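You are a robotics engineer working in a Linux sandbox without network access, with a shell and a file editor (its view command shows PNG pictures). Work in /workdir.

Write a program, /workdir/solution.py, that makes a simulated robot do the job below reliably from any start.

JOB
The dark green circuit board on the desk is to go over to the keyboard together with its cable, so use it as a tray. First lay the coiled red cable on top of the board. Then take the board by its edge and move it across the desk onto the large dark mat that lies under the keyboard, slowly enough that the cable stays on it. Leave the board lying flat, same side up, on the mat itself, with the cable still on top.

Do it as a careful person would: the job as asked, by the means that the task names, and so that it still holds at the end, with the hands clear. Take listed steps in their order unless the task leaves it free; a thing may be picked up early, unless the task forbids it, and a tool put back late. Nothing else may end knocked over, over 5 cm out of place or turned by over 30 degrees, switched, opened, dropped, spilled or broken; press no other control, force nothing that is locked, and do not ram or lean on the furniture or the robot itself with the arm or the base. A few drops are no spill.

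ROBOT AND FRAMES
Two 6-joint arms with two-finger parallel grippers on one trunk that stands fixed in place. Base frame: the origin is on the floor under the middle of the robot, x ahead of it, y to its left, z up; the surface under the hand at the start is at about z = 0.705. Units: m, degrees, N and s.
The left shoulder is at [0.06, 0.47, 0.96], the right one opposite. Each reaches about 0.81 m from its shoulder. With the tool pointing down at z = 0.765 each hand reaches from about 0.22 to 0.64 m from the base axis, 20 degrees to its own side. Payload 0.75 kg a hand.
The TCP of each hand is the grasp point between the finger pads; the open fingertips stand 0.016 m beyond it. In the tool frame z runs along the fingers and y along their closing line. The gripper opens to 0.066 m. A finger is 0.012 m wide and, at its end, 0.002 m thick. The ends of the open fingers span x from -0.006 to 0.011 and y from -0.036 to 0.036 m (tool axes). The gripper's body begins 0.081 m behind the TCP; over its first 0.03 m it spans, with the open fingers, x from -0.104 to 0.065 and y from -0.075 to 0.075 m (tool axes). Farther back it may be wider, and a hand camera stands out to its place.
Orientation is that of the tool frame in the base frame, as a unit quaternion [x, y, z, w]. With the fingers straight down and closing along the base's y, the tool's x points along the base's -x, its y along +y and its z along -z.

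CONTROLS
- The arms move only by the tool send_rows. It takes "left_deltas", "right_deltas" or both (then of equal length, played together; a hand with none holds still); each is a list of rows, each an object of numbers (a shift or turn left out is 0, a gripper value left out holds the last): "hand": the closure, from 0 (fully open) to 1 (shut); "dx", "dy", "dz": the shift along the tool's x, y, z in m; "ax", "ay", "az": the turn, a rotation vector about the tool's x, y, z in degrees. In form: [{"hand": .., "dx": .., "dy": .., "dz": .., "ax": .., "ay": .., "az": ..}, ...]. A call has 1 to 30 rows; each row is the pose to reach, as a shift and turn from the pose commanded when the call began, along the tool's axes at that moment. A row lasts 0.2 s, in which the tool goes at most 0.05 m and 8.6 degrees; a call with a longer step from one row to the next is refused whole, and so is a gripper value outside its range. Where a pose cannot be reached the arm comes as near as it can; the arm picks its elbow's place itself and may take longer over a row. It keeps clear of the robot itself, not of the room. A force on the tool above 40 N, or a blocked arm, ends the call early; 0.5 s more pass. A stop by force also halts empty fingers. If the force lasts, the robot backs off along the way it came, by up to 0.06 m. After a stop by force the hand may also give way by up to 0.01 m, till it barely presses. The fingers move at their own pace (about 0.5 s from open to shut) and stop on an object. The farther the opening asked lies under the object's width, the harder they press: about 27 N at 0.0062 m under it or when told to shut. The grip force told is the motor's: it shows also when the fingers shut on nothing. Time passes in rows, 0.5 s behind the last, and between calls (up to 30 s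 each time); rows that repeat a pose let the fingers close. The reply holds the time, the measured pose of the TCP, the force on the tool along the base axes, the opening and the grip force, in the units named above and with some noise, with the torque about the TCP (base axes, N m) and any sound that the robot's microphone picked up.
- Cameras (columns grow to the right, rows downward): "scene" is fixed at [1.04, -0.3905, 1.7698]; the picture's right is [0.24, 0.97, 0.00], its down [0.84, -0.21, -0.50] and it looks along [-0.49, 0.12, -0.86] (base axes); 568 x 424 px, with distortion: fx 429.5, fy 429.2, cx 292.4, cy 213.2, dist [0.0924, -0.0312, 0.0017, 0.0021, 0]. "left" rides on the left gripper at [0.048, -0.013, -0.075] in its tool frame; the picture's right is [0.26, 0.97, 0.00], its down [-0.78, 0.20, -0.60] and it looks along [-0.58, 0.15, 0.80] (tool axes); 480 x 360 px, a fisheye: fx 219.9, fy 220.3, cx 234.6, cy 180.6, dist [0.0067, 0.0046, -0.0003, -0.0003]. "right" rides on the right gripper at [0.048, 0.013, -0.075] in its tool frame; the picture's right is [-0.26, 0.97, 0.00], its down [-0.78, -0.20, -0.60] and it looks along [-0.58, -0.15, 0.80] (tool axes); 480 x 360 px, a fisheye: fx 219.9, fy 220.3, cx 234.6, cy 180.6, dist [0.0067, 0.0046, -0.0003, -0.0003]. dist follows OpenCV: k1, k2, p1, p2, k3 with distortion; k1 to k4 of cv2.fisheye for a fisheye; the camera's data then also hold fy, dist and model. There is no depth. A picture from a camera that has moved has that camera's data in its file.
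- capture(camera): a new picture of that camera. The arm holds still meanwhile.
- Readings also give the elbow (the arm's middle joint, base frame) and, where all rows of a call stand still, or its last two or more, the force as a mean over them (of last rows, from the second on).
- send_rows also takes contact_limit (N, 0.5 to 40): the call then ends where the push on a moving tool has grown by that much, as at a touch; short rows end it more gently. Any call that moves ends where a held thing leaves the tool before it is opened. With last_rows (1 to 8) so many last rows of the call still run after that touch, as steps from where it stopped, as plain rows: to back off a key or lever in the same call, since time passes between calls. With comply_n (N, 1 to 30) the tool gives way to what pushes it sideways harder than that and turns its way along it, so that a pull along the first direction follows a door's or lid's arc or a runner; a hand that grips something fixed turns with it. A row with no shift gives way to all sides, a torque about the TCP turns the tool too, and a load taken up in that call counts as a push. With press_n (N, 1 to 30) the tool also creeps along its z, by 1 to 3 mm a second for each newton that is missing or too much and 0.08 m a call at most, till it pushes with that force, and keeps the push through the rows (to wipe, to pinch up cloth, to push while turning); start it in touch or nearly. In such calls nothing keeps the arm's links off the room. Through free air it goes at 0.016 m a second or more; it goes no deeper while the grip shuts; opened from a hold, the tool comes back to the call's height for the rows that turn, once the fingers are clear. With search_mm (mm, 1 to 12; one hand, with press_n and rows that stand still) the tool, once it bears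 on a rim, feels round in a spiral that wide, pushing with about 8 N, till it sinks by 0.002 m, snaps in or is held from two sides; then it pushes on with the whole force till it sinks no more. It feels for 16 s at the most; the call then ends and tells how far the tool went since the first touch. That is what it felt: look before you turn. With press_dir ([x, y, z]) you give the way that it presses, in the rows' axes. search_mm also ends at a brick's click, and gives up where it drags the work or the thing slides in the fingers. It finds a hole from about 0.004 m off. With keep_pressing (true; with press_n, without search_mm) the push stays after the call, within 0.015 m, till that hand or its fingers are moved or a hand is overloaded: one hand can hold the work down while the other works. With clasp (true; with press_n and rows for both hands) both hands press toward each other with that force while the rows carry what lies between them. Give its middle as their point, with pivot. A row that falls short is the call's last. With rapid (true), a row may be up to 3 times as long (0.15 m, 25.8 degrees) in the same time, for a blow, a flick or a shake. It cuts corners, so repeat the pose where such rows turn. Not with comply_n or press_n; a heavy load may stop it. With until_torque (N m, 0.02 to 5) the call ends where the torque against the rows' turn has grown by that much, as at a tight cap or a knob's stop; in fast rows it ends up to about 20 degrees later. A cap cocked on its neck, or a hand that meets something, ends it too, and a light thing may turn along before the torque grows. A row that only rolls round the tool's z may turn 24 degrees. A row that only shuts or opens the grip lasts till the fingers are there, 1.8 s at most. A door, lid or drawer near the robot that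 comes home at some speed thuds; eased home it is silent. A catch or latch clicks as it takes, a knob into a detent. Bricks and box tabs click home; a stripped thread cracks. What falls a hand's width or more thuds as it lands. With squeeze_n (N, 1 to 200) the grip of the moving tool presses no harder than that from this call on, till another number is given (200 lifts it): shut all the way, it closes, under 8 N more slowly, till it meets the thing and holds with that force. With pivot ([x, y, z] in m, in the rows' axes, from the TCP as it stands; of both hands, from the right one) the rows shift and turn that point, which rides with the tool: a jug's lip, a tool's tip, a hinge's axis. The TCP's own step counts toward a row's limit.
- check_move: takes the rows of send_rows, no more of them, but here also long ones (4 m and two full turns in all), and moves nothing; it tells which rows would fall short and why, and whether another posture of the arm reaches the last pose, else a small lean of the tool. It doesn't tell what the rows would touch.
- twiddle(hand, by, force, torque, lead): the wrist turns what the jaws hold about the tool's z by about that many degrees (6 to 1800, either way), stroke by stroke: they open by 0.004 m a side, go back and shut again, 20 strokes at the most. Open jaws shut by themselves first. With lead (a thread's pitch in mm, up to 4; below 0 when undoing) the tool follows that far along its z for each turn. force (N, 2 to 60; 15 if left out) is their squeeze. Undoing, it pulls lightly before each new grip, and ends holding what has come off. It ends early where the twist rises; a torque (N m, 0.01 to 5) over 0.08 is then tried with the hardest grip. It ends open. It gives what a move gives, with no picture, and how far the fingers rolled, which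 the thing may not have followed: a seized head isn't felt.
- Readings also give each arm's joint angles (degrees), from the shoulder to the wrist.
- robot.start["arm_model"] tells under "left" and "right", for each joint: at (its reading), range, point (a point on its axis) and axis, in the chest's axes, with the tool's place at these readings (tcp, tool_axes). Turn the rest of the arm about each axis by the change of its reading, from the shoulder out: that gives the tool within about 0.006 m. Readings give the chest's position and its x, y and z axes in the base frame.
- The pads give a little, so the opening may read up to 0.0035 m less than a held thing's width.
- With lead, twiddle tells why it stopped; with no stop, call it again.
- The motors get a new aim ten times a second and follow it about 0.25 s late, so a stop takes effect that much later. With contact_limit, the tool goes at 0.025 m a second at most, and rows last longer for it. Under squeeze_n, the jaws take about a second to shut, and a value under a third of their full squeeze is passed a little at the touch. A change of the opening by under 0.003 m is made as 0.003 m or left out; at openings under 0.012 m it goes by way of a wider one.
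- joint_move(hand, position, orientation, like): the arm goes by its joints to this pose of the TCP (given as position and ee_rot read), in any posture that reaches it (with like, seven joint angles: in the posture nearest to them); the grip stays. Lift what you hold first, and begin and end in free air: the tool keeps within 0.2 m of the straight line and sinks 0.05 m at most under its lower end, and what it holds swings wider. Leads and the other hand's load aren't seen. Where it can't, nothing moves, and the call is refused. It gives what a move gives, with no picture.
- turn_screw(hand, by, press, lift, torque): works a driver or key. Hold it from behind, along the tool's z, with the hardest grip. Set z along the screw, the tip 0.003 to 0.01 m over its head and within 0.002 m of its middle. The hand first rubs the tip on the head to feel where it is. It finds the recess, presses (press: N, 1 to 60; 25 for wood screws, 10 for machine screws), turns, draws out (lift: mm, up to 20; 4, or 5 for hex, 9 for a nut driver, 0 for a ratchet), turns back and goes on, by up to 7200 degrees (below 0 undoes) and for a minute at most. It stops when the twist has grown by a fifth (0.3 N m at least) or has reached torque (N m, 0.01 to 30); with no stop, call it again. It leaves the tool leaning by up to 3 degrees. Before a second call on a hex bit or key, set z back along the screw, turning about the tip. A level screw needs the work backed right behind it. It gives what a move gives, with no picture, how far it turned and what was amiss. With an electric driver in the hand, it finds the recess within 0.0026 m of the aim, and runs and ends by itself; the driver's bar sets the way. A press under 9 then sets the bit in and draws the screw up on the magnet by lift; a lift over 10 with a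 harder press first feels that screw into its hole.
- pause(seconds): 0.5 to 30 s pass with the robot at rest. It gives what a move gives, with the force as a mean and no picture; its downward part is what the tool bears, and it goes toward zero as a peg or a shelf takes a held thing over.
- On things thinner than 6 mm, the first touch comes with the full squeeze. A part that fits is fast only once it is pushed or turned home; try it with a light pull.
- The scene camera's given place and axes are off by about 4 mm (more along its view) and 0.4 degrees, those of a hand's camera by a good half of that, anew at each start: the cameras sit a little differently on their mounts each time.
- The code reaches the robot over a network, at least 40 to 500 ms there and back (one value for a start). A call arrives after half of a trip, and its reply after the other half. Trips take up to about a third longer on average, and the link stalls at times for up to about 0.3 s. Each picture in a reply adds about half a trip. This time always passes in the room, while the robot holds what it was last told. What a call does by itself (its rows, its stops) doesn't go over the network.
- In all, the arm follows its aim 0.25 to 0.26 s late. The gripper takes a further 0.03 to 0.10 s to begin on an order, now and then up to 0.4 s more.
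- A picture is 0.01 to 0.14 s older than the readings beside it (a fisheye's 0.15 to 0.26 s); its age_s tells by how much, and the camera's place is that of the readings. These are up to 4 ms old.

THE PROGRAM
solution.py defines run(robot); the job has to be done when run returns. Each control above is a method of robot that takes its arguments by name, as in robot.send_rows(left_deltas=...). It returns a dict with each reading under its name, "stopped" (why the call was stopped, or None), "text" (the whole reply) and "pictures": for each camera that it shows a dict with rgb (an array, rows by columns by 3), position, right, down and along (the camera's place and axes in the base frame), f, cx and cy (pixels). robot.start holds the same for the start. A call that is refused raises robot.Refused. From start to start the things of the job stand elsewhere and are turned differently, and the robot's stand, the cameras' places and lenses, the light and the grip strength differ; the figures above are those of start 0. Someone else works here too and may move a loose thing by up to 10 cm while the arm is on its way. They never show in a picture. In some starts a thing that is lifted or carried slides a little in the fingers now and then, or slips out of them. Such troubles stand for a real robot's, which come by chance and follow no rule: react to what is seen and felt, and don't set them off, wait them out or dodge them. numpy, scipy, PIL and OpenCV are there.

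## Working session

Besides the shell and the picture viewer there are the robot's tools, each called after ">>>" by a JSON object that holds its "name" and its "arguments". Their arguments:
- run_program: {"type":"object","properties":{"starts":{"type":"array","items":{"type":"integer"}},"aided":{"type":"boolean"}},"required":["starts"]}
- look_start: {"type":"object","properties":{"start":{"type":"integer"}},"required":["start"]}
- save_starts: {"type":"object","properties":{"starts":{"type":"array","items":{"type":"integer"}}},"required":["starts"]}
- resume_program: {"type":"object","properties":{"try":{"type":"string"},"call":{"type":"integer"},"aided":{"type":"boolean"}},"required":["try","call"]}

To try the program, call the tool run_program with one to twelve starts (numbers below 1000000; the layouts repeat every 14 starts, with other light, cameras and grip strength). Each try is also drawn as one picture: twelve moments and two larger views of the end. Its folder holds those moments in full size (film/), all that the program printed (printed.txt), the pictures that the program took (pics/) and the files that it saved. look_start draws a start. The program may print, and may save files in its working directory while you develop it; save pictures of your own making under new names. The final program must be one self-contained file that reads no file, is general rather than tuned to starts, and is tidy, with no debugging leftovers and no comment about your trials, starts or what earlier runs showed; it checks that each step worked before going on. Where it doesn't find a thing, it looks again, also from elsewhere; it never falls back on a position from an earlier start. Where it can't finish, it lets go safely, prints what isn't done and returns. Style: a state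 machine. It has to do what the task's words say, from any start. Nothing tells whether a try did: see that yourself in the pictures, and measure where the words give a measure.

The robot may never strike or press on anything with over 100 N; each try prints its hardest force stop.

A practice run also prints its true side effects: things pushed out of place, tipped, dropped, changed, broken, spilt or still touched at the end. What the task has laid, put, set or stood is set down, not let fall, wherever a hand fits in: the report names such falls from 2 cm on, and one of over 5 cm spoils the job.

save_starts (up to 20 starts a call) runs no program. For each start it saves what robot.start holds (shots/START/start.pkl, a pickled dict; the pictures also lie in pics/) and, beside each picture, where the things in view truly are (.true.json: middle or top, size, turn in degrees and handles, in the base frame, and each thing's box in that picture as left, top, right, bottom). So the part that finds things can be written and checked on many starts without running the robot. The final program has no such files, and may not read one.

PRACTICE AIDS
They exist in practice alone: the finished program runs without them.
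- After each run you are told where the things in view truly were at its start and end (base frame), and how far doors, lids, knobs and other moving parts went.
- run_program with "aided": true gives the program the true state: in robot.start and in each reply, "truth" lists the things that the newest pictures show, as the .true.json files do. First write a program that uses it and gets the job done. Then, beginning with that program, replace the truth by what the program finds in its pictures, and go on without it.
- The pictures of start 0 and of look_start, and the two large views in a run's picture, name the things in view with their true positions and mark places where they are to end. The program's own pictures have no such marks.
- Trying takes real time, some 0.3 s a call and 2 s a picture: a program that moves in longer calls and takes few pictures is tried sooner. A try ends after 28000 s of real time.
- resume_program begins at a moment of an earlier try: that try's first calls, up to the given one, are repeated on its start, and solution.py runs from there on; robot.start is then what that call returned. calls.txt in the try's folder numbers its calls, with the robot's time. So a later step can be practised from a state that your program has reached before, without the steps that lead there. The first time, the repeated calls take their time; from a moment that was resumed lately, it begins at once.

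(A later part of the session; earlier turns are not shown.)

>>> {"name": "run_program", "arguments": {"starts": [1400,1401,1402,1403,1404,1405,1406]}}

```text
start 1400: the program ran to its end; ended at 237 s after 118 calls; force stops 0; side effects: none; picture: runs/019_start1400/film.png
truly, at the start (base frame, m): coiled cable middle [0.401, 0.077, 0.712], turned -142.0 degrees; sound card middle [0.429, 0.242, 0.714], turned -76.0 degrees; desk pad middle [0.417, -0.41, 0.696], turned -90.0 degrees; control key middle [0.486, -0.269, 0.726], slid to -0.0 (shut 0.0, open 0.004); function key middle [0.469, -0.289, 0.726], slid to -0.0 (shut 0.0, open 0.004); alt key middle [0.454, -0.308, 0.726], slid to -0.0 (shut 0.0, open 0.004); shift key middle [0.496, -0.287, 0.727], slid to -0.0 (shut 0.0, open 0.004); letter z key middle [0.476, -0.311, 0.727], slid to -0.0 (shut 0.0, open 0.004); caps lock key middle [0.514, -0.296, 0.728], slid to -0.0 (shut 0.0, open 0.004); letter x key middle [0.464, -0.325, 0.727], slid to -0.0 (shut 0.0, open 0.004); letter a key middle [0.497, -0.316, 0.728], slid to -0.0 (shut 0.0, open 0.004); letter c key middle [0.452, -0.34, 0.727], slid to -0.0 (shut 0.0, open 0.004); letter s key middle [0.485, -0.33, 0.728], slid to -0.0 (shut 0.0, open 0.004); tab key middle [0.53, -0.306, 0.729], slid to -0.0 (shut 0.0, open 0.004); letter v key middle [0.44, -0.354, 0.727], slid to -0.0 (shut 0.0, open 0.004); letter d key middle [0.472, -0.345, 0.728], slid to -0.0 (shut 0.0, open 0.004)
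truly, at the end (base frame, m): coiled cable middle [0.41, -0.133, 0.719], turned -178.0 degrees; sound card middle [0.418, -0.133, 0.716], turned -91.0 degrees; desk pad middle [0.417, -0.41, 0.696], turned -90.0 degrees; second alt key middle [0.353, -0.427, 0.726], slid to -0.0 (shut 0.0, open 0.004); space key middle [0.404, -0.367, 0.726], slid to -0.0 (shut 0.0, open 0.004); comma key middle [0.391, -0.412, 0.727], slid to -0.0 (shut 0.0, open 0.004); dot key middle [0.378, -0.427, 0.727], slid to -0.0 (shut 0.0, open 0.004); letter m key middle [0.403, -0.398, 0.727], slid to -0.0 (shut 0.0, open 0.004); slash key middle [0.366, -0.441, 0.727], slid to -0.0 (shut 0.0, open 0.004); letter n key middle [0.415, -0.383, 0.727], slid to -0.0 (shut 0.0, open 0.004); menu key middle [0.338, -0.446, 0.726], slid to -0.0 (shut 0.0, open 0.004); letter l key middle [0.399, -0.432, 0.728], slid to -0.0 (shut 0.0, open 0.004); letter k key middle [0.411, -0.417, 0.728], slid to -0.0 (shut 0.0, open 0.004); letter b key middle [0.427, -0.369, 0.727], slid to -0.0 (shut 0.0, open 0.004); semicolon key middle [0.387, -0.446, 0.728], slid to -0.0 (shut 0.0, open 0.004); letter j key middle [0.423, -0.403, 0.728], slid to -0.0 (shut 0.0, open 0.004)
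truly, parts that move: control key slides from 0 (shut) to 4 (open) mm: -0 at the start, -0 to -0 on the way, -0 at the end; function key slides from 0 (shut) to 4 (open) mm: -0 at the start, -0 to -0 on the way, -0 at the end; alt key slides from 0 (shut) to 4 (open) mm: -0 at the start, -0 to -0 on the way, -0 at the end; shift key slides from 0 (shut) to 4 (open) mm: -0 at the start, -0 to -0 on the way, -0 at the end; letter z key slides from 0 (shut) to 4 (open) mm: -0 at the start, -0 to -0 on the way, -0 at the end; caps lock key slides from 0 (shut) to 4 (open) mm: -0 at the start, -0 to -0 on the way, -0 at the end; letter x key slides from 0 (shut) to 4 (open) mm: -0 at the start, -0 to -0 on the way, -0 at the end; letter a key slides from 0 (shut) to 4 (open) mm: -0 at the start, -0 to -0 on the way, -0 at the end
take_cable: the cable is no longer where it was
Done: the board lies on the mat with the cable on top.

start 1401: the program ran to its end; ended at 209 s after 109 calls; force stops 0; side effects: none; picture: runs/019_start1401/film.png
truly, at the start (base frame, m): coiled cable middle [0.42, 0.055, 0.712], turned -90.0 degrees; sound card middle [0.403, 0.235, 0.714], turned 135.0 degrees; desk pad middle [0.417, -0.41, 0.696], turned -90.0 degrees; control key middle [0.486, -0.269, 0.726], slid to -0.0 (shut 0.0, open 0.004); function key middle [0.469, -0.289, 0.726], slid to -0.0 (shut 0.0, open 0.004); alt key middle [0.454, -0.308, 0.726], slid to -0.0 (shut 0.0, open 0.004); shift key middle [0.496, -0.287, 0.727], slid to -0.0 (shut 0.0, open 0.004); letter z key middle [0.476, -0.311, 0.727], slid to -0.0 (shut 0.0, open 0.004); letter x key middle [0.464, -0.325, 0.727], slid to -0.0 (shut 0.0, open 0.004); caps lock key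 middle [0.514, -0.296, 0.728], slid to -0.0 (shut 0.0, open 0.004); letter a key middle [0.497, -0.316, 0.728], slid to -0.0 (shut 0.0, open 0.004); letter c key middle [0.452, -0.34, 0.727], slid to -0.0 (shut 0.0, open 0.004); letter s key middle [0.485, -0.33, 0.728], slid to -0.0 (shut 0.0, open 0.004); tab key middle [0.53, -0.306, 0.729], slid to -0.0 (shut 0.0, open 0.004); letter v key middle [0.44, -0.354, 0.727], slid to -0.0 (shut 0.0, open 0.004); letter d key middle [0.472, -0.345, 0.728], slid to -0.0 (shut 0.0, open 0.004)
truly, at the end (base frame, m): coiled cable middle [0.602, -0.175, 0.718], turned -26.0 degrees; sound card middle [0.594, -0.163, 0.716], turned 61.0 degrees; desk pad middle [0.417, -0.41, 0.696], turned -90.0 degrees; space key middle [0.404, -0.367, 0.726], slid to -0.0 (shut 0.0, open 0.004); letter m key middle [0.403, -0.398, 0.727], slid to -0.0 (shut 0.0, open 0.004); comma key middle [0.391, -0.412, 0.727], slid to -0.0 (shut 0.0, open 0.004); second alt key middle [0.353, -0.427, 0.726], slid to -0.0 (shut 0.0, open 0.004); letter n key middle [0.415, -0.383, 0.727], slid to -0.0 (shut 0.0, open 0.004); dot key middle [0.378, -0.427, 0.727], slid to -0.0 (shut 0.0, open 0.004); letter b key middle [0.427, -0.369, 0.727], slid to -0.0 (shut 0.0, open 0.004); slash key middle [0.366, -0.441, 0.727], slid to -0.0 (shut 0.0, open 0.004); letter k key middle [0.411, -0.417, 0.728], slid to -0.0 (shut 0.0, open 0.004); menu key middle [0.338, -0.446, 0.726], slid to -0.0 (shut 0.0, open 0.004); letter j key middle [0.423, -0.403, 0.728], slid to -0.0 (shut 0.0, open 0.004); letter l key middle [0.399, -0.432, 0.728], slid to -0.0 (shut 0.0, open 0.004); letter h key middle [0.436, -0.388, 0.728], slid to -0.0 (shut 0.0, open 0.004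)
truly, parts that move: control key slides from 0 (shut) to 4 (open) mm: -0 at the start, -0 to -0 on the way, -0 at the end; function key slides from 0 (shut) to 4 (open) mm: -0 at the start, -0 to -0 on the way, -0 at the end; alt key slides from 0 (shut) to 4 (open) mm: -0 at the start, -0 to -0 on the way, -0 at the end; shift key slides from 0 (shut) to 4 (open) mm: -0 at the start, -0 to -0 on the way, -0 at the end; letter z key slides from 0 (shut) to 4 (open) mm: -0 at the start, -0 to -0 on the way, -0 at the end; letter x key slides from 0 (shut) to 4 (open) mm: -0 at the start, -0 to -0 on the way, -0 at the end; caps lock key slides from 0 (shut) to 4 (open) mm: -0 at the start, -0 to -0 on the way, -0 at the end; letter a key slides from 0 (shut) to 4 (open) mm: -0 at the start, -0 to -0 on the way, -0 at the end
take_cable: the cable is no longer where it was
Done: the board lies on the mat with the cable on top.

start 1402: the program ran to its end; ended at 145 s after 76 calls; force stops 0; side effects: none; picture: runs/019_start1402/film.png
truly, at the start (base frame, m): coiled cable middle [0.437, 0.118, 0.712], turned -67.0 degrees; sound card middle [0.491, 0.32, 0.714], turned -114.0 degrees; desk pad middle [0.417, -0.36, 0.696], turned -90.0 degrees; control key middle [0.486, -0.219, 0.726], slid to -0.0 (shut 0.0, open 0.004); function key middle [0.47, -0.239, 0.726], slid to -0.0 (shut 0.0, open 0.004); alt key middle [0.454, -0.258, 0.726], slid to -0.0 (shut 0.0, open 0.004); shift key middle [0.496, -0.237, 0.727], slid to -0.0 (shut 0.0, open 0.004); letter z key middle [0.476, -0.261, 0.727], slid to -0.0 (shut 0.0, open 0.004); caps lock key middle [0.514, -0.246, 0.728], slid to -0.0 (shut 0.0, open 0.004); letter x key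 middle [0.464, -0.275, 0.727], slid to -0.0 (shut 0.0, open 0.004); letter a key middle [0.497, -0.266, 0.728], slid to -0.0 (shut 0.0, open 0.004); letter c key middle [0.452, -0.29, 0.727], slid to -0.0 (shut 0.0, open 0.004); letter s key middle [0.485, -0.28, 0.728], slid to -0.0 (shut 0.0, open 0.004); tab key middle [0.53, -0.256, 0.729], slid to -0.0 (shut 0.0, open 0.004); letter d key middle [0.472, -0.295, 0.728], slid to -0.0 (shut 0.0, open 0.004); letter q key middle [0.515, -0.274, 0.729], slid to -0.0 (shut 0.0, open 0.004)
truly, at the end (base frame, m): coiled cable middle [0.418, -0.076, 0.719], turned -2.0 degrees; sound card middle [0.412, -0.078, 0.716], turned 91.0 degrees; desk pad middle [0.417, -0.36, 0.696], turned -90.0 degrees; second alt key middle [0.353, -0.377, 0.726], slid to -0.0 (shut 0.0, open 0.004); menu key middle [0.338, -0.396, 0.726], slid to -0.0 (shut 0.0, open 0.004); slash key middle [0.366, -0.391, 0.727], slid to -0.0 (shut 0.0, open 0.004); dot key middle [0.378, -0.377, 0.727], slid to -0.0 (shut 0.0, open 0.004); comma key middle [0.391, -0.362, 0.727], slid to -0.0 (shut 0.0, open 0.004); semicolon key middle [0.387, -0.396, 0.728], slid to -0.0 (shut 0.0, open 0.004); quote key middle [0.375, -0.411, 0.728], slid to -0.0 (shut 0.0, open 0.004); second shift key middle [0.343, -0.419, 0.727], slid to -0.0 (shut 0.0, open 0.004); letter l key middle [0.399, -0.382, 0.728], slid to -0.0 (shut 0.0, open 0.004); second control key middle [0.321, -0.416, 0.726], slid to -0.0 (shut 0.0, open 0.004); letter m key middle [0.403, -0.348, 0.727], slid to -0.0 (shut 0.0, open 0.004); letter k key middle [0.411, -0.367, 0.728], slid to -0.0 (shut 0.0, open 0.004); enter key middle [0.355, -0.435, 0.728], slid to -0.0 (shut 0.0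, open 0.004)
truly, parts that move: control key slides from 0 (shut) to 4 (open) mm: -0 at the start, -0 to -0 on the way, -0 at the end; function key slides from 0 (shut) to 4 (open) mm: -0 at the start, -0 to -0 on the way, -0 at the end; alt key slides from 0 (shut) to 4 (open) mm: -0 at the start, -0 to -0 on the way, -0 at the end; shift key slides from 0 (shut) to 4 (open) mm: -0 at the start, -0 to -0 on the way, -0 at the end; letter z key slides from 0 (shut) to 4 (open) mm: -0 at the start, -0 to -0 on the way, -0 at the end; caps lock key slides from 0 (shut) to 4 (open) mm: -0 at the start, -0 to -0 on the way, -0 at the end; letter x key slides from 0 (shut) to 4 (open) mm: -0 at the start, -0 to -0 on the way, -0 at the end; letter a key slides from 0 (shut) to 4 (open) mm: -0 at the start, -0 to -0 on the way, -0 at the end
take_cable: the cable is no longer where it was
Done: the board lies on the mat with the cable on top.

start 1403: the program ran to its end; ended at 173 s after 96 calls; force stops 0; side effects: none; picture: runs/019_start1403/film.png
truly, at the start (base frame, m): coiled cable middle [0.381, 0.166, 0.712], turned 11.0 degrees; sound card middle [0.478, 0.342, 0.714], turned 77.0 degrees; desk pad middle [0.367, -0.31, 0.696], turned -90.0 degrees; control key middle [0.436, -0.169, 0.726], slid to -0.0 (shut 0.0, open 0.004); function key middle [0.42, -0.189, 0.726], slid to -0.0 (shut 0.0, open 0.004); shift key middle [0.446, -0.187, 0.727], slid to -0.0 (shut 0.0, open 0.004); alt key middle [0.404, -0.208, 0.726], slid to -0.0 (shut 0.0, open 0.004); letter z key middle [0.426, -0.211, 0.727], slid to -0.0 (shut 0.0, open 0.004); caps lock key middle [0.464, -0.196, 0.728], slid to -0.0 (shut 0.0, open 0.004);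 letter x key middle [0.414, -0.225, 0.727], slid to -0.0 (shut 0.0, open 0.004); letter a key middle [0.447, -0.216, 0.728], slid to -0.0 (shut 0.0, open 0.004); letter c key middle [0.402, -0.24, 0.727], slid to -0.0 (shut 0.0, open 0.004); letter s key middle [0.435, -0.23, 0.728], slid to -0.0 (shut 0.0, open 0.004); tab key middle [0.48, -0.206, 0.729], slid to -0.0 (shut 0.0, open 0.004); letter q key middle [0.465, -0.224, 0.729], slid to -0.0 (shut 0.0, open 0.004); letter d key middle [0.423, -0.245, 0.728], slid to -0.0 (shut 0.0, open 0.004)
truly, at the end (base frame, m): coiled cable middle [0.441, -0.039, 0.718], turned 3.0 degrees; sound card middle [0.429, -0.034, 0.716], turned 88.0 degrees; desk pad middle [0.367, -0.31, 0.696], turned -90.0 degrees; open bracket key middle [0.342, -0.369, 0.729], slid to -0.0 (shut 0.0, open 0.004); letter p key middle [0.354, -0.355, 0.729], slid to -0.0 (shut 0.0, open 0.004); minus key middle [0.363, -0.374, 0.73], slid to -0.0 (shut 0.0, open 0.004); equals key middle [0.35, -0.389, 0.73], slid to -0.0 (shut 0.0, open 0.004); close bracket key middle [0.33, -0.384, 0.729], slid to -0.0 (shut 0.0, open 0.004); quote key middle [0.325, -0.361, 0.728], slid to -0.0 (shut 0.0, open 0.004); semicolon key middle [0.337, -0.346, 0.728], slid to -0.0 (shut 0.0, open 0.004); zero key middle [0.375, -0.36, 0.73], slid to -0.0 (shut 0.0, open 0.004); letter o key middle [0.367, -0.34, 0.729], slid to -0.0 (shut 0.0, open 0.004); letter l key middle [0.349, -0.332, 0.728], slid to -0.0 (shut 0.0, open 0.004); function nine key middle [0.379, -0.389, 0.731], slid to -0.0 (shut 0.0, open 0.004); function ten key middle [0.367, -0.403, 0.731], slid to -0.0 (shut 0.0, open 0.004); slash key middle [0.316, -0.341, 0.727], slid to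 -0.0 (shut 0.0, open 0.004)
truly, parts that move: control key slides from 0 (shut) to 4 (open) mm: -0 at the start, -0 to -0 on the way, -0 at the end; function key slides from 0 (shut) to 4 (open) mm: -0 at the start, -0 to -0 on the way, -0 at the end; shift key slides from 0 (shut) to 4 (open) mm: -0 at the start, -0 to -0 on the way, -0 at the end; alt key slides from 0 (shut) to 4 (open) mm: -0 at the start, -0 to -0 on the way, -0 at the end; letter z key slides from 0 (shut) to 4 (open) mm: -0 at the start, -0 to -0 on the way, -0 at the end; caps lock key slides from 0 (shut) to 4 (open) mm: -0 at the start, -0 to -0 on the way, -0 at the end; letter x key slides from 0 (shut) to 4 (open) mm: -0 at the start, -0 to -0 on the way, -0 at the end; letter a key slides from 0 (shut) to 4 (open) mm: -0 at the start, -0 to -0 on the way, -0 at the end
move_board: the left arm was stopped: stopped in row 7 (left hand): the held thing left the tool; the commanded pose is now the measured one
move_board: the board is slipping from the fingers
Done: the board lies on the mat with the cable on top.

start 1404: the program ran to its end; ended at 226 s after 106 calls; force stops 0; side effects: none; picture: runs/019_start1404/film.png
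truly, at the start (base frame, m): coiled cable middle [0.417, 0.083, 0.712], turned -18.0 degrees; sound card middle [0.537, 0.245, 0.714], turned 178.0 degrees; desk pad middle [0.417, -0.41, 0.696], turned -90.0 degrees; control key middle [0.486, -0.269, 0.726], slid to -0.0 (shut 0.0, open 0.004); function key middle [0.47, -0.289, 0.726], slid to -0.0 (shut 0.0, open 0.004); alt key middle [0.454, -0.307, 0.726], slid to -0.0 (shut 0.0, open 0.004); shift key middle [0.496, -0.287, 0.727], slid to -0.0 (shut 0.0, open 0.004); letter z key middle [0.476, -0.311, 0.727], slid to -0.0 (shut 0.0, open 0.004); caps lock key middle [0.514, -0.296, 0.728], slid to -0.0 (shut 0.0, open 0.004); letter x key middle [0.464, -0.325, 0.727], slid to -0.0 (shut 0.0, open 0.004); letter a key middle [0.497, -0.316, 0.728], slid to -0.0 (shut 0.0, open 0.004); letter c key middle [0.452, -0.34, 0.727], slid to -0.0 (shut 0.0, open 0.004); letter s key middle [0.485, -0.33, 0.728], slid to -0.0 (shut 0.0, open 0.004); tab key middle [0.53, -0.306, 0.729], slid to -0.0 (shut 0.0, open 0.004); letter v key middle [0.44, -0.354, 0.727], slid to -0.0 (shut 0.0, open 0.004); letter d key middle [0.473, -0.345, 0.728], slid to -0.0 (shut 0.0, open 0.004)
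truly, at the end (base frame, m): coiled cable middle [0.613, -0.141, 0.717], turned 14.0 degrees; sound card middle [0.599, -0.142, 0.716], turned 94.0 degrees; desk pad middle [0.417, -0.41, 0.696], turned -90.0 degrees; space key middle [0.404, -0.367, 0.726], slid to -0.0 (shut 0.0, open 0.004); letter m key middle [0.403, -0.398, 0.727], slid to -0.0 (shut 0.0, open 0.004); comma key middle [0.391, -0.412, 0.727], slid to -0.0 (shut 0.0, open 0.004); letter n key middle [0.415, -0.383, 0.727], slid to -0.0 (shut 0.0, open 0.004); second alt key middle [0.353, -0.427, 0.726], slid to -0.0 (shut 0.0, open 0.004); dot key middle [0.378, -0.427, 0.727], slid to -0.0 (shut 0.0, open 0.004); letter b key middle [0.427, -0.369, 0.727], slid to -0.0 (shut 0.0, open 0.004); letter k key middle [0.411, -0.417, 0.728], slid to -0.0 (shut 0.0, open 0.004); letter j key middle [0.424, -0.403, 0.728], slid to -0.0 (shut 0.0, open 0.004); slash key middle [0.366, -0.441, 0.727], slid to -0.0 (shut 0.0, open 0.004); letter l key middle [0.399, -0.432, 0.728], slid to -0.0 (shut 0.0, open 0.004); letter h key middle [0.436, -0.388, 0.728], slid to -0.0 (shut 0.0, open 0.004); letter v key middle [0.44, -0.354, 0.727], slid to -0.0 (shut 0.0, open 0.004)
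truly, parts that move: control key slides from 0 (shut) to 4 (open) mm: -0 at the start, -0 to -0 on the way, -0 at the end; function key slides from 0 (shut) to 4 (open) mm: -0 at the start, -0 to -0 on the way, -0 at the end; alt key slides from 0 (shut) to 4 (open) mm: -0 at the start, -0 to -0 on the way, -0 at the end; shift key slides from 0 (shut) to 4 (open) mm: -0 at the start, -0 to -0 on the way, -0 at the end; letter z key slides from 0 (shut) to 4 (open) mm: -0 at the start, -0 to -0 on the way, -0 at the end; caps lock key slides from 0 (shut) to 4 (open) mm: -0 at the start, -0 to -0 on the way, -0 at the end; letter x key slides from 0 (shut) to 4 (open) mm: -0 at the start, -0 to -0 on the way, -0 at the end; letter a key slides from 0 (shut) to 4 (open) mm: -0 at the start, -0 to -0 on the way, -0 at the end
Done: the board lies on the mat with the cable on top.

start 1405: the program ran to its end; ended at 308 s after 153 calls; force stops 0; side effects: none; picture: runs/019_start1405/film.png
truly, at the start (base frame, m): coiled cable middle [0.436, 0.022, 0.712], turned 92.0 degrees; sound card middle [0.595, 0.172, 0.714], turned -80.0 degrees; desk pad middle [0.417, -0.46, 0.696], turned -90.0 degrees; control key middle [0.486, -0.319, 0.726], slid to -0.0 (shut 0.0, open 0.004); function key middle [0.47, -0.339, 0.726], slid to -0.0 (shut 0.0, open 0.004); alt key middle [0.454, -0.357, 0.726], slid to -0.0 (shut 0.0, open 0.004); shift key middle [0.496, -0.337, 0.727], slid to -0.0 (shut 0.0, open 0.004); letter z key middle [0.476, -0.361, 0.727], slid to -0.0 (shut 0.0, open 0.004); letter x key middle [0.464, -0.375, 0.727], slid to -0.0 (shut 0.0, open 0.004); caps lock key middle [0.514, -0.346, 0.728], slid to -0.0 (shut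 0.0, open 0.004); letter a key middle [0.497, -0.366, 0.728], slid to -0.0 (shut 0.0, open 0.004); letter c key middle [0.452, -0.39, 0.727], slid to -0.0 (shut 0.0, open 0.004); letter s key middle [0.485, -0.38, 0.728], slid to -0.0 (shut 0.0, open 0.004); tab key middle [0.53, -0.356, 0.729], slid to -0.0 (shut 0.0, open 0.004); letter d key middle [0.473, -0.395, 0.728], slid to -0.0 (shut 0.0, open 0.004); letter v key middle [0.44, -0.404, 0.727], slid to -0.0 (shut 0.0, open 0.004)
truly, at the end (base frame, m): coiled cable middle [0.617, -0.215, 0.719], turned 142.0 degrees; sound card middle [0.603, -0.215, 0.716], turned 61.0 degrees; desk pad middle [0.417, -0.46, 0.696], turned -90.0 degrees; space key middle [0.404, -0.417, 0.726], slid to -0.0 (shut 0.0, open 0.004); letter b key middle [0.427, -0.419, 0.727], slid to -0.0 (shut 0.0, open 0.004); letter n key middle [0.415, -0.433, 0.727], slid to -0.0 (shut 0.0, open 0.004); letter v key middle [0.44, -0.404, 0.727], slid to -0.0 (shut 0.0, open 0.004); letter m key middle [0.403, -0.448, 0.727], slid to -0.0 (shut 0.0, open 0.004); letter c key middle [0.452, -0.39, 0.727], slid to -0.0 (shut 0.0, open 0.004); comma key middle [0.391, -0.462, 0.727], slid to -0.0 (shut 0.0, open 0.004); alt key middle [0.454, -0.357, 0.726], slid to -0.0 (shut 0.0, open 0.004); letter h key middle [0.436, -0.438, 0.728], slid to -0.0 (shut 0.0, open 0.004); second alt key middle [0.353, -0.477, 0.726], slid to -0.0 (shut 0.0, open 0.004); letter g key middle [0.448, -0.424, 0.728], slid to -0.0 (shut 0.0, open 0.004); letter j key middle [0.424, -0.453, 0.728], slid to -0.0 (shut 0.0, open 0.004); letter x key middle [0.464, -0.375, 0.727], slid to -0.0 (shut 0.0, open 0.004)
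truly, parts that move: control key slides from 0 (shut) to 4 (open) mm: -0 at the start, -0 to -0 on the way, -0 at the end; function key slides from 0 (shut) to 4 (open) mm: -0 at the start, -0 to -0 on the way, -0 at the end; alt key slides from 0 (shut) to 4 (open) mm: -0 at the start, -0 to -0 on the way, -0 at the end; shift key slides from 0 (shut) to 4 (open) mm: -0 at the start, -0 to -0 on the way, -0 at the end; letter z key slides from 0 (shut) to 4 (open) mm: -0 at the start, -0 to -0 on the way, -0 at the end; letter x key slides from 0 (shut) to 4 (open) mm: -0 at the start, -0 to -0 on the way, -0 at the end; caps lock key slides from 0 (shut) to 4 (open) mm: -0 at the start, -0 to -0 on the way, -0 at the end; letter a key slides from 0 (shut) to 4 (open) mm: -0 at the start, -0 to -0 on the way, -0 at the end
take_cable: the cable is no longer where it was
move_board: the left arm was stopped: stopped in row 5 (left hand): the held thing left the tool; the commanded pose is now the measured one
Done: the board lies on the mat with the cable on top.

start 1406: the program ran to its end; ended at 212 s after 102 calls; force stops 0; side effects: none; picture: runs/019_start1406/film.png
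truly, at the start (base frame, m): coiled cable middle [0.434, 0.062, 0.712], turned -54.0 degrees; sound card middle [0.61, 0.218, 0.714], turned 5.0 degrees; desk pad middle [0.417, -0.41, 0.696], turned -90.0 degrees; control key middle [0.486, -0.269, 0.726], slid to -0.0 (shut 0.0, open 0.004); function key middle [0.47, -0.289, 0.726], slid to -0.0 (shut 0.0, open 0.004); alt key middle [0.454, -0.307, 0.726], slid to -0.0 (shut 0.0, open 0.004); shift key middle [0.496, -0.287, 0.727], slid to -0.0 (shut 0.0, open 0.004); letter z key middle [0.476, -0.311, 0.727], slid to -0.0 (shut 0.0, open 0.004); letter x key middle [0.464, -0.325, 0.727], slid to -0.0 (shut 0.0, open 0.004); letter c key middle [0.452, -0.34, 0.727], slid to -0.0 (shut 0.0, open 0.004); caps lock key middle [0.514, -0.296, 0.728], slid to -0.0 (shut 0.0, open 0.004); letter a key middle [0.497, -0.316, 0.728], slid to -0.0 (shut 0.0, open 0.004); space key middle [0.404, -0.367, 0.726], slid to -0.0 (shut 0.0, open 0.004); letter v key middle [0.44, -0.354, 0.727], slid to -0.0 (shut 0.0, open 0.004); letter s key middle [0.485, -0.33, 0.728], slid to -0.0 (shut 0.0, open 0.004); letter d key middle [0.473, -0.345, 0.728], slid to -0.0 (shut 0.0, open 0.004)
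truly, at the end (base frame, m): coiled cable middle [0.604, -0.17, 0.718], turned -25.0 degrees; sound card middle [0.591, -0.165, 0.716], turned 60.0 degrees; desk pad middle [0.417, -0.41, 0.696], turned -90.0 degrees; space key middle [0.404, -0.367, 0.726], slid to -0.0 (shut 0.0, open 0.004); second alt key middle [0.353, -0.427, 0.726], slid to -0.0 (shut 0.0, open 0.004); comma key middle [0.391, -0.412, 0.727], slid to -0.0 (shut 0.0, open 0.004); letter m key middle [0.403, -0.398, 0.727], slid to -0.0 (shut 0.0, open 0.004); dot key middle [0.378, -0.427, 0.727], slid to -0.0 (shut 0.0, open 0.004); letter n key middle [0.415, -0.383, 0.727], slid to -0.0 (shut 0.0, open 0.004); slash key middle [0.366, -0.441, 0.727], slid to -0.0 (shut 0.0, open 0.004); menu key middle [0.338, -0.445, 0.726], slid to -0.0 (shut 0.0, open 0.004); letter k key middle [0.411, -0.417, 0.728], slid to -0.0 (shut 0.0, open 0.004); letter b key middle [0.427, -0.369, 0.727], slid to -0.0 (shut 0.0, open 0.004); letter l key middle [0.399, -0.432, 0.728], slid to -0.0 (shut 0.0, open 0.004); letter j key middle [0.424, -0.403, 0.728], slid to -0.0 (shut 0.0, open 0.004); semicolon key middle [0.387, -0.446, 0.728], slid to -0.0 (shut 0.0, open 0.004)
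truly, parts that move: control key slides from 0 (shut) to 4 (open) mm: -0 at the start, -0 to -0 on the way, -0 at the end; function key slides from 0 (shut) to 4 (open) mm: -0 at the start, -0 to -0 on the way, -0 at the end; alt key slides from 0 (shut) to 4 (open) mm: -0 at the start, -0 to -0 on the way, -0 at the end; shift key slides from 0 (shut) to 4 (open) mm: -0 at the start, -0 to -0 on the way, -0 at the end; letter z key slides from 0 (shut) to 4 (open) mm: -0 at the start, -0 to -0 on the way, -0 at the end; letter x key slides from 0 (shut) to 4 (open) mm: -0 at the start, -0 to -0 on the way, -0 at the end; letter c key slides from 0 (shut) to 4 (open) mm: -0 at the start, -0 to -0 on the way, -0 at the end; caps lock key slides from 0 (shut) to 4 (open) mm: -0 at the start, -0 to -0 on the way, -0 at the end
Done: the board lies on the mat with the cable on top.
```

```bash
cd /workdir && cat > tmp/final_notes.txt <<'EOF'
final md5 3a1aa73e0428290320fe0241f9c92e7d  (run 019, starts 1400-1406: all OK, 0 force stops, no side effects)
1400 cable moved; 1401 cable moved; 1402 cable moved; 1403 board slip-out + board slide; 1404 -; 1405 cable moved + board slip-out; 1406 -
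earlier versions unaided: 19 of 21 (start 19: no slide plan; start 25: travel out of reach; both fixed)
EOF
cat > tmp/ends.py <<'EOF'
import cv2,glob,sys,numpy as np
ims=[]
for d in sorted(glob.glob('/workdir/runs/%s_start*'%sys.argv[1])):
    f=sorted(glob.glob(d+'/film/11_*'))[0];im=cv2.imread(f)
    im=cv2.resize(im[60:330,70:400],None,fx=1.15,fy=1.15,interpolation=cv2.INTER_CUBIC)
    im=(255*(im/255.)**0.7).astype(np.uint8)
    cv2.putText(im,d.split('start')[1],(5,20),0,.7,(0,255,255),2);ims.append(im)
while len(ims)%4: ims.append(ims[0]*0)
cv2.imwrite('/workdir/tmp/ends_%s.png'%sys.argv[1],np.vstack([np.hstack(ims[i:i+4]) for i in range(0,len(ims),4)]))
EOF
python3 tmp/ends.py 019
```

```text
(no output)
```

View /workdir/tmp/ends_019.png

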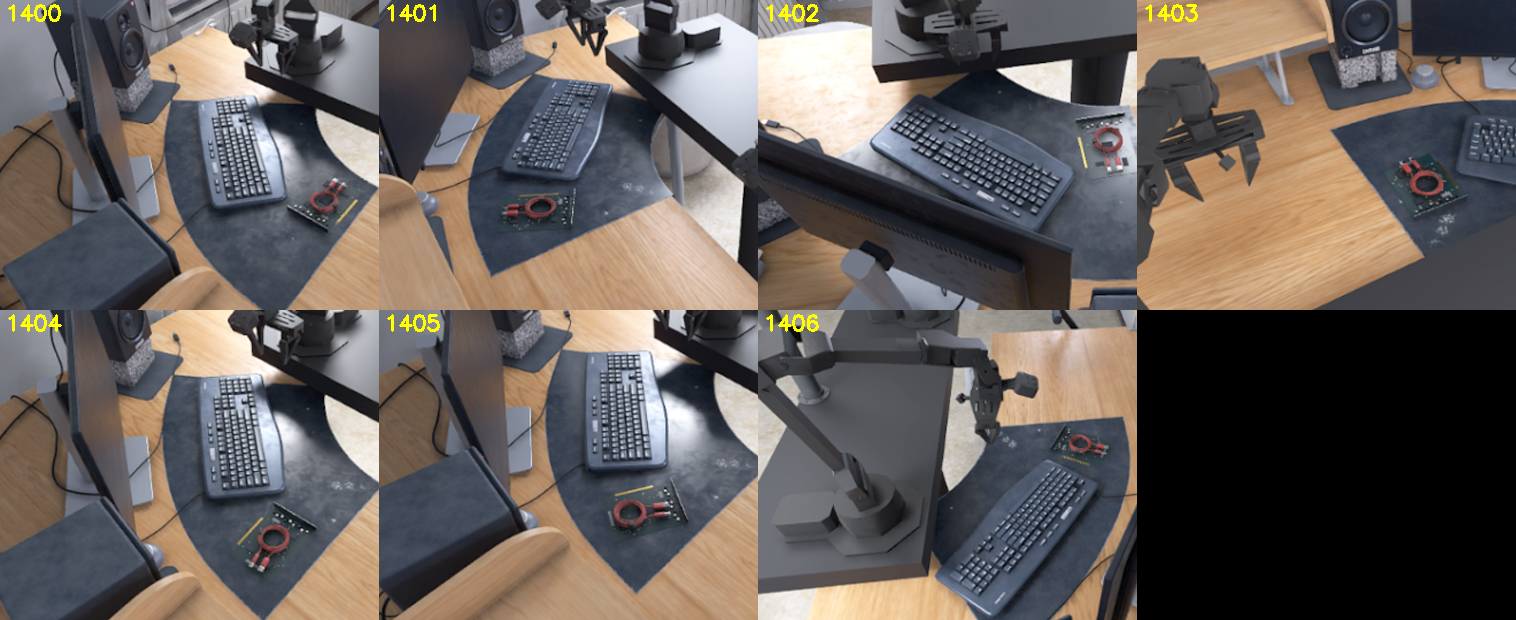

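```bash
cd /workdir && md5sum solution.py && wc -l solution.py && cat tmp/final_notes.txt; cat tmp/ends.py
```

```text
3a1aa73e0428290320fe0241f9c92e7d  solution.py
1478 solution.py
final md5 3a1aa73e0428290320fe0241f9c92e7d  (run 019, starts 1400-1406: all OK, 0 force stops, no side effects)
1400 cable moved; 1401 cable moved; 1402 cable moved; 1403 board slip-out + board slide; 1404 -; 1405 cable moved + board slip-out; 1406 -
earlier versions unaided: 19 of 21 (start 19: no slide plan; start 25: travel out of reach; both fixed)
import cv2,glob,sys,numpy as np
ims=[]
for d in sorted(glob.glob('/workdir/runs/%s_start*'%sys.argv[1])):
    f=sorted(glob.glob(d+'/film/11_*'))[0];im=cv2.imread(f)
    im=cv2.resize(im[60:330,70:400],None,fx=1.15,fy=1.15,interpolation=cv2.INTER_CUBIC)
    im=(255*(im/255.)**0.7).astype(np.uint8)
    cv2.putText(im,d.split('start')[1],(5,20),0,.7,(0,255,255),2);ims.append(im)
while len(ims)%4: ims.append(ims[0]*0)
cv2.imwrite('/workdir/tmp/ends_%s.png'%sys.argv[1],np.vstack([np.hstack(ims[i:i+4]) for i in range(0,len(ims),4)]))
```

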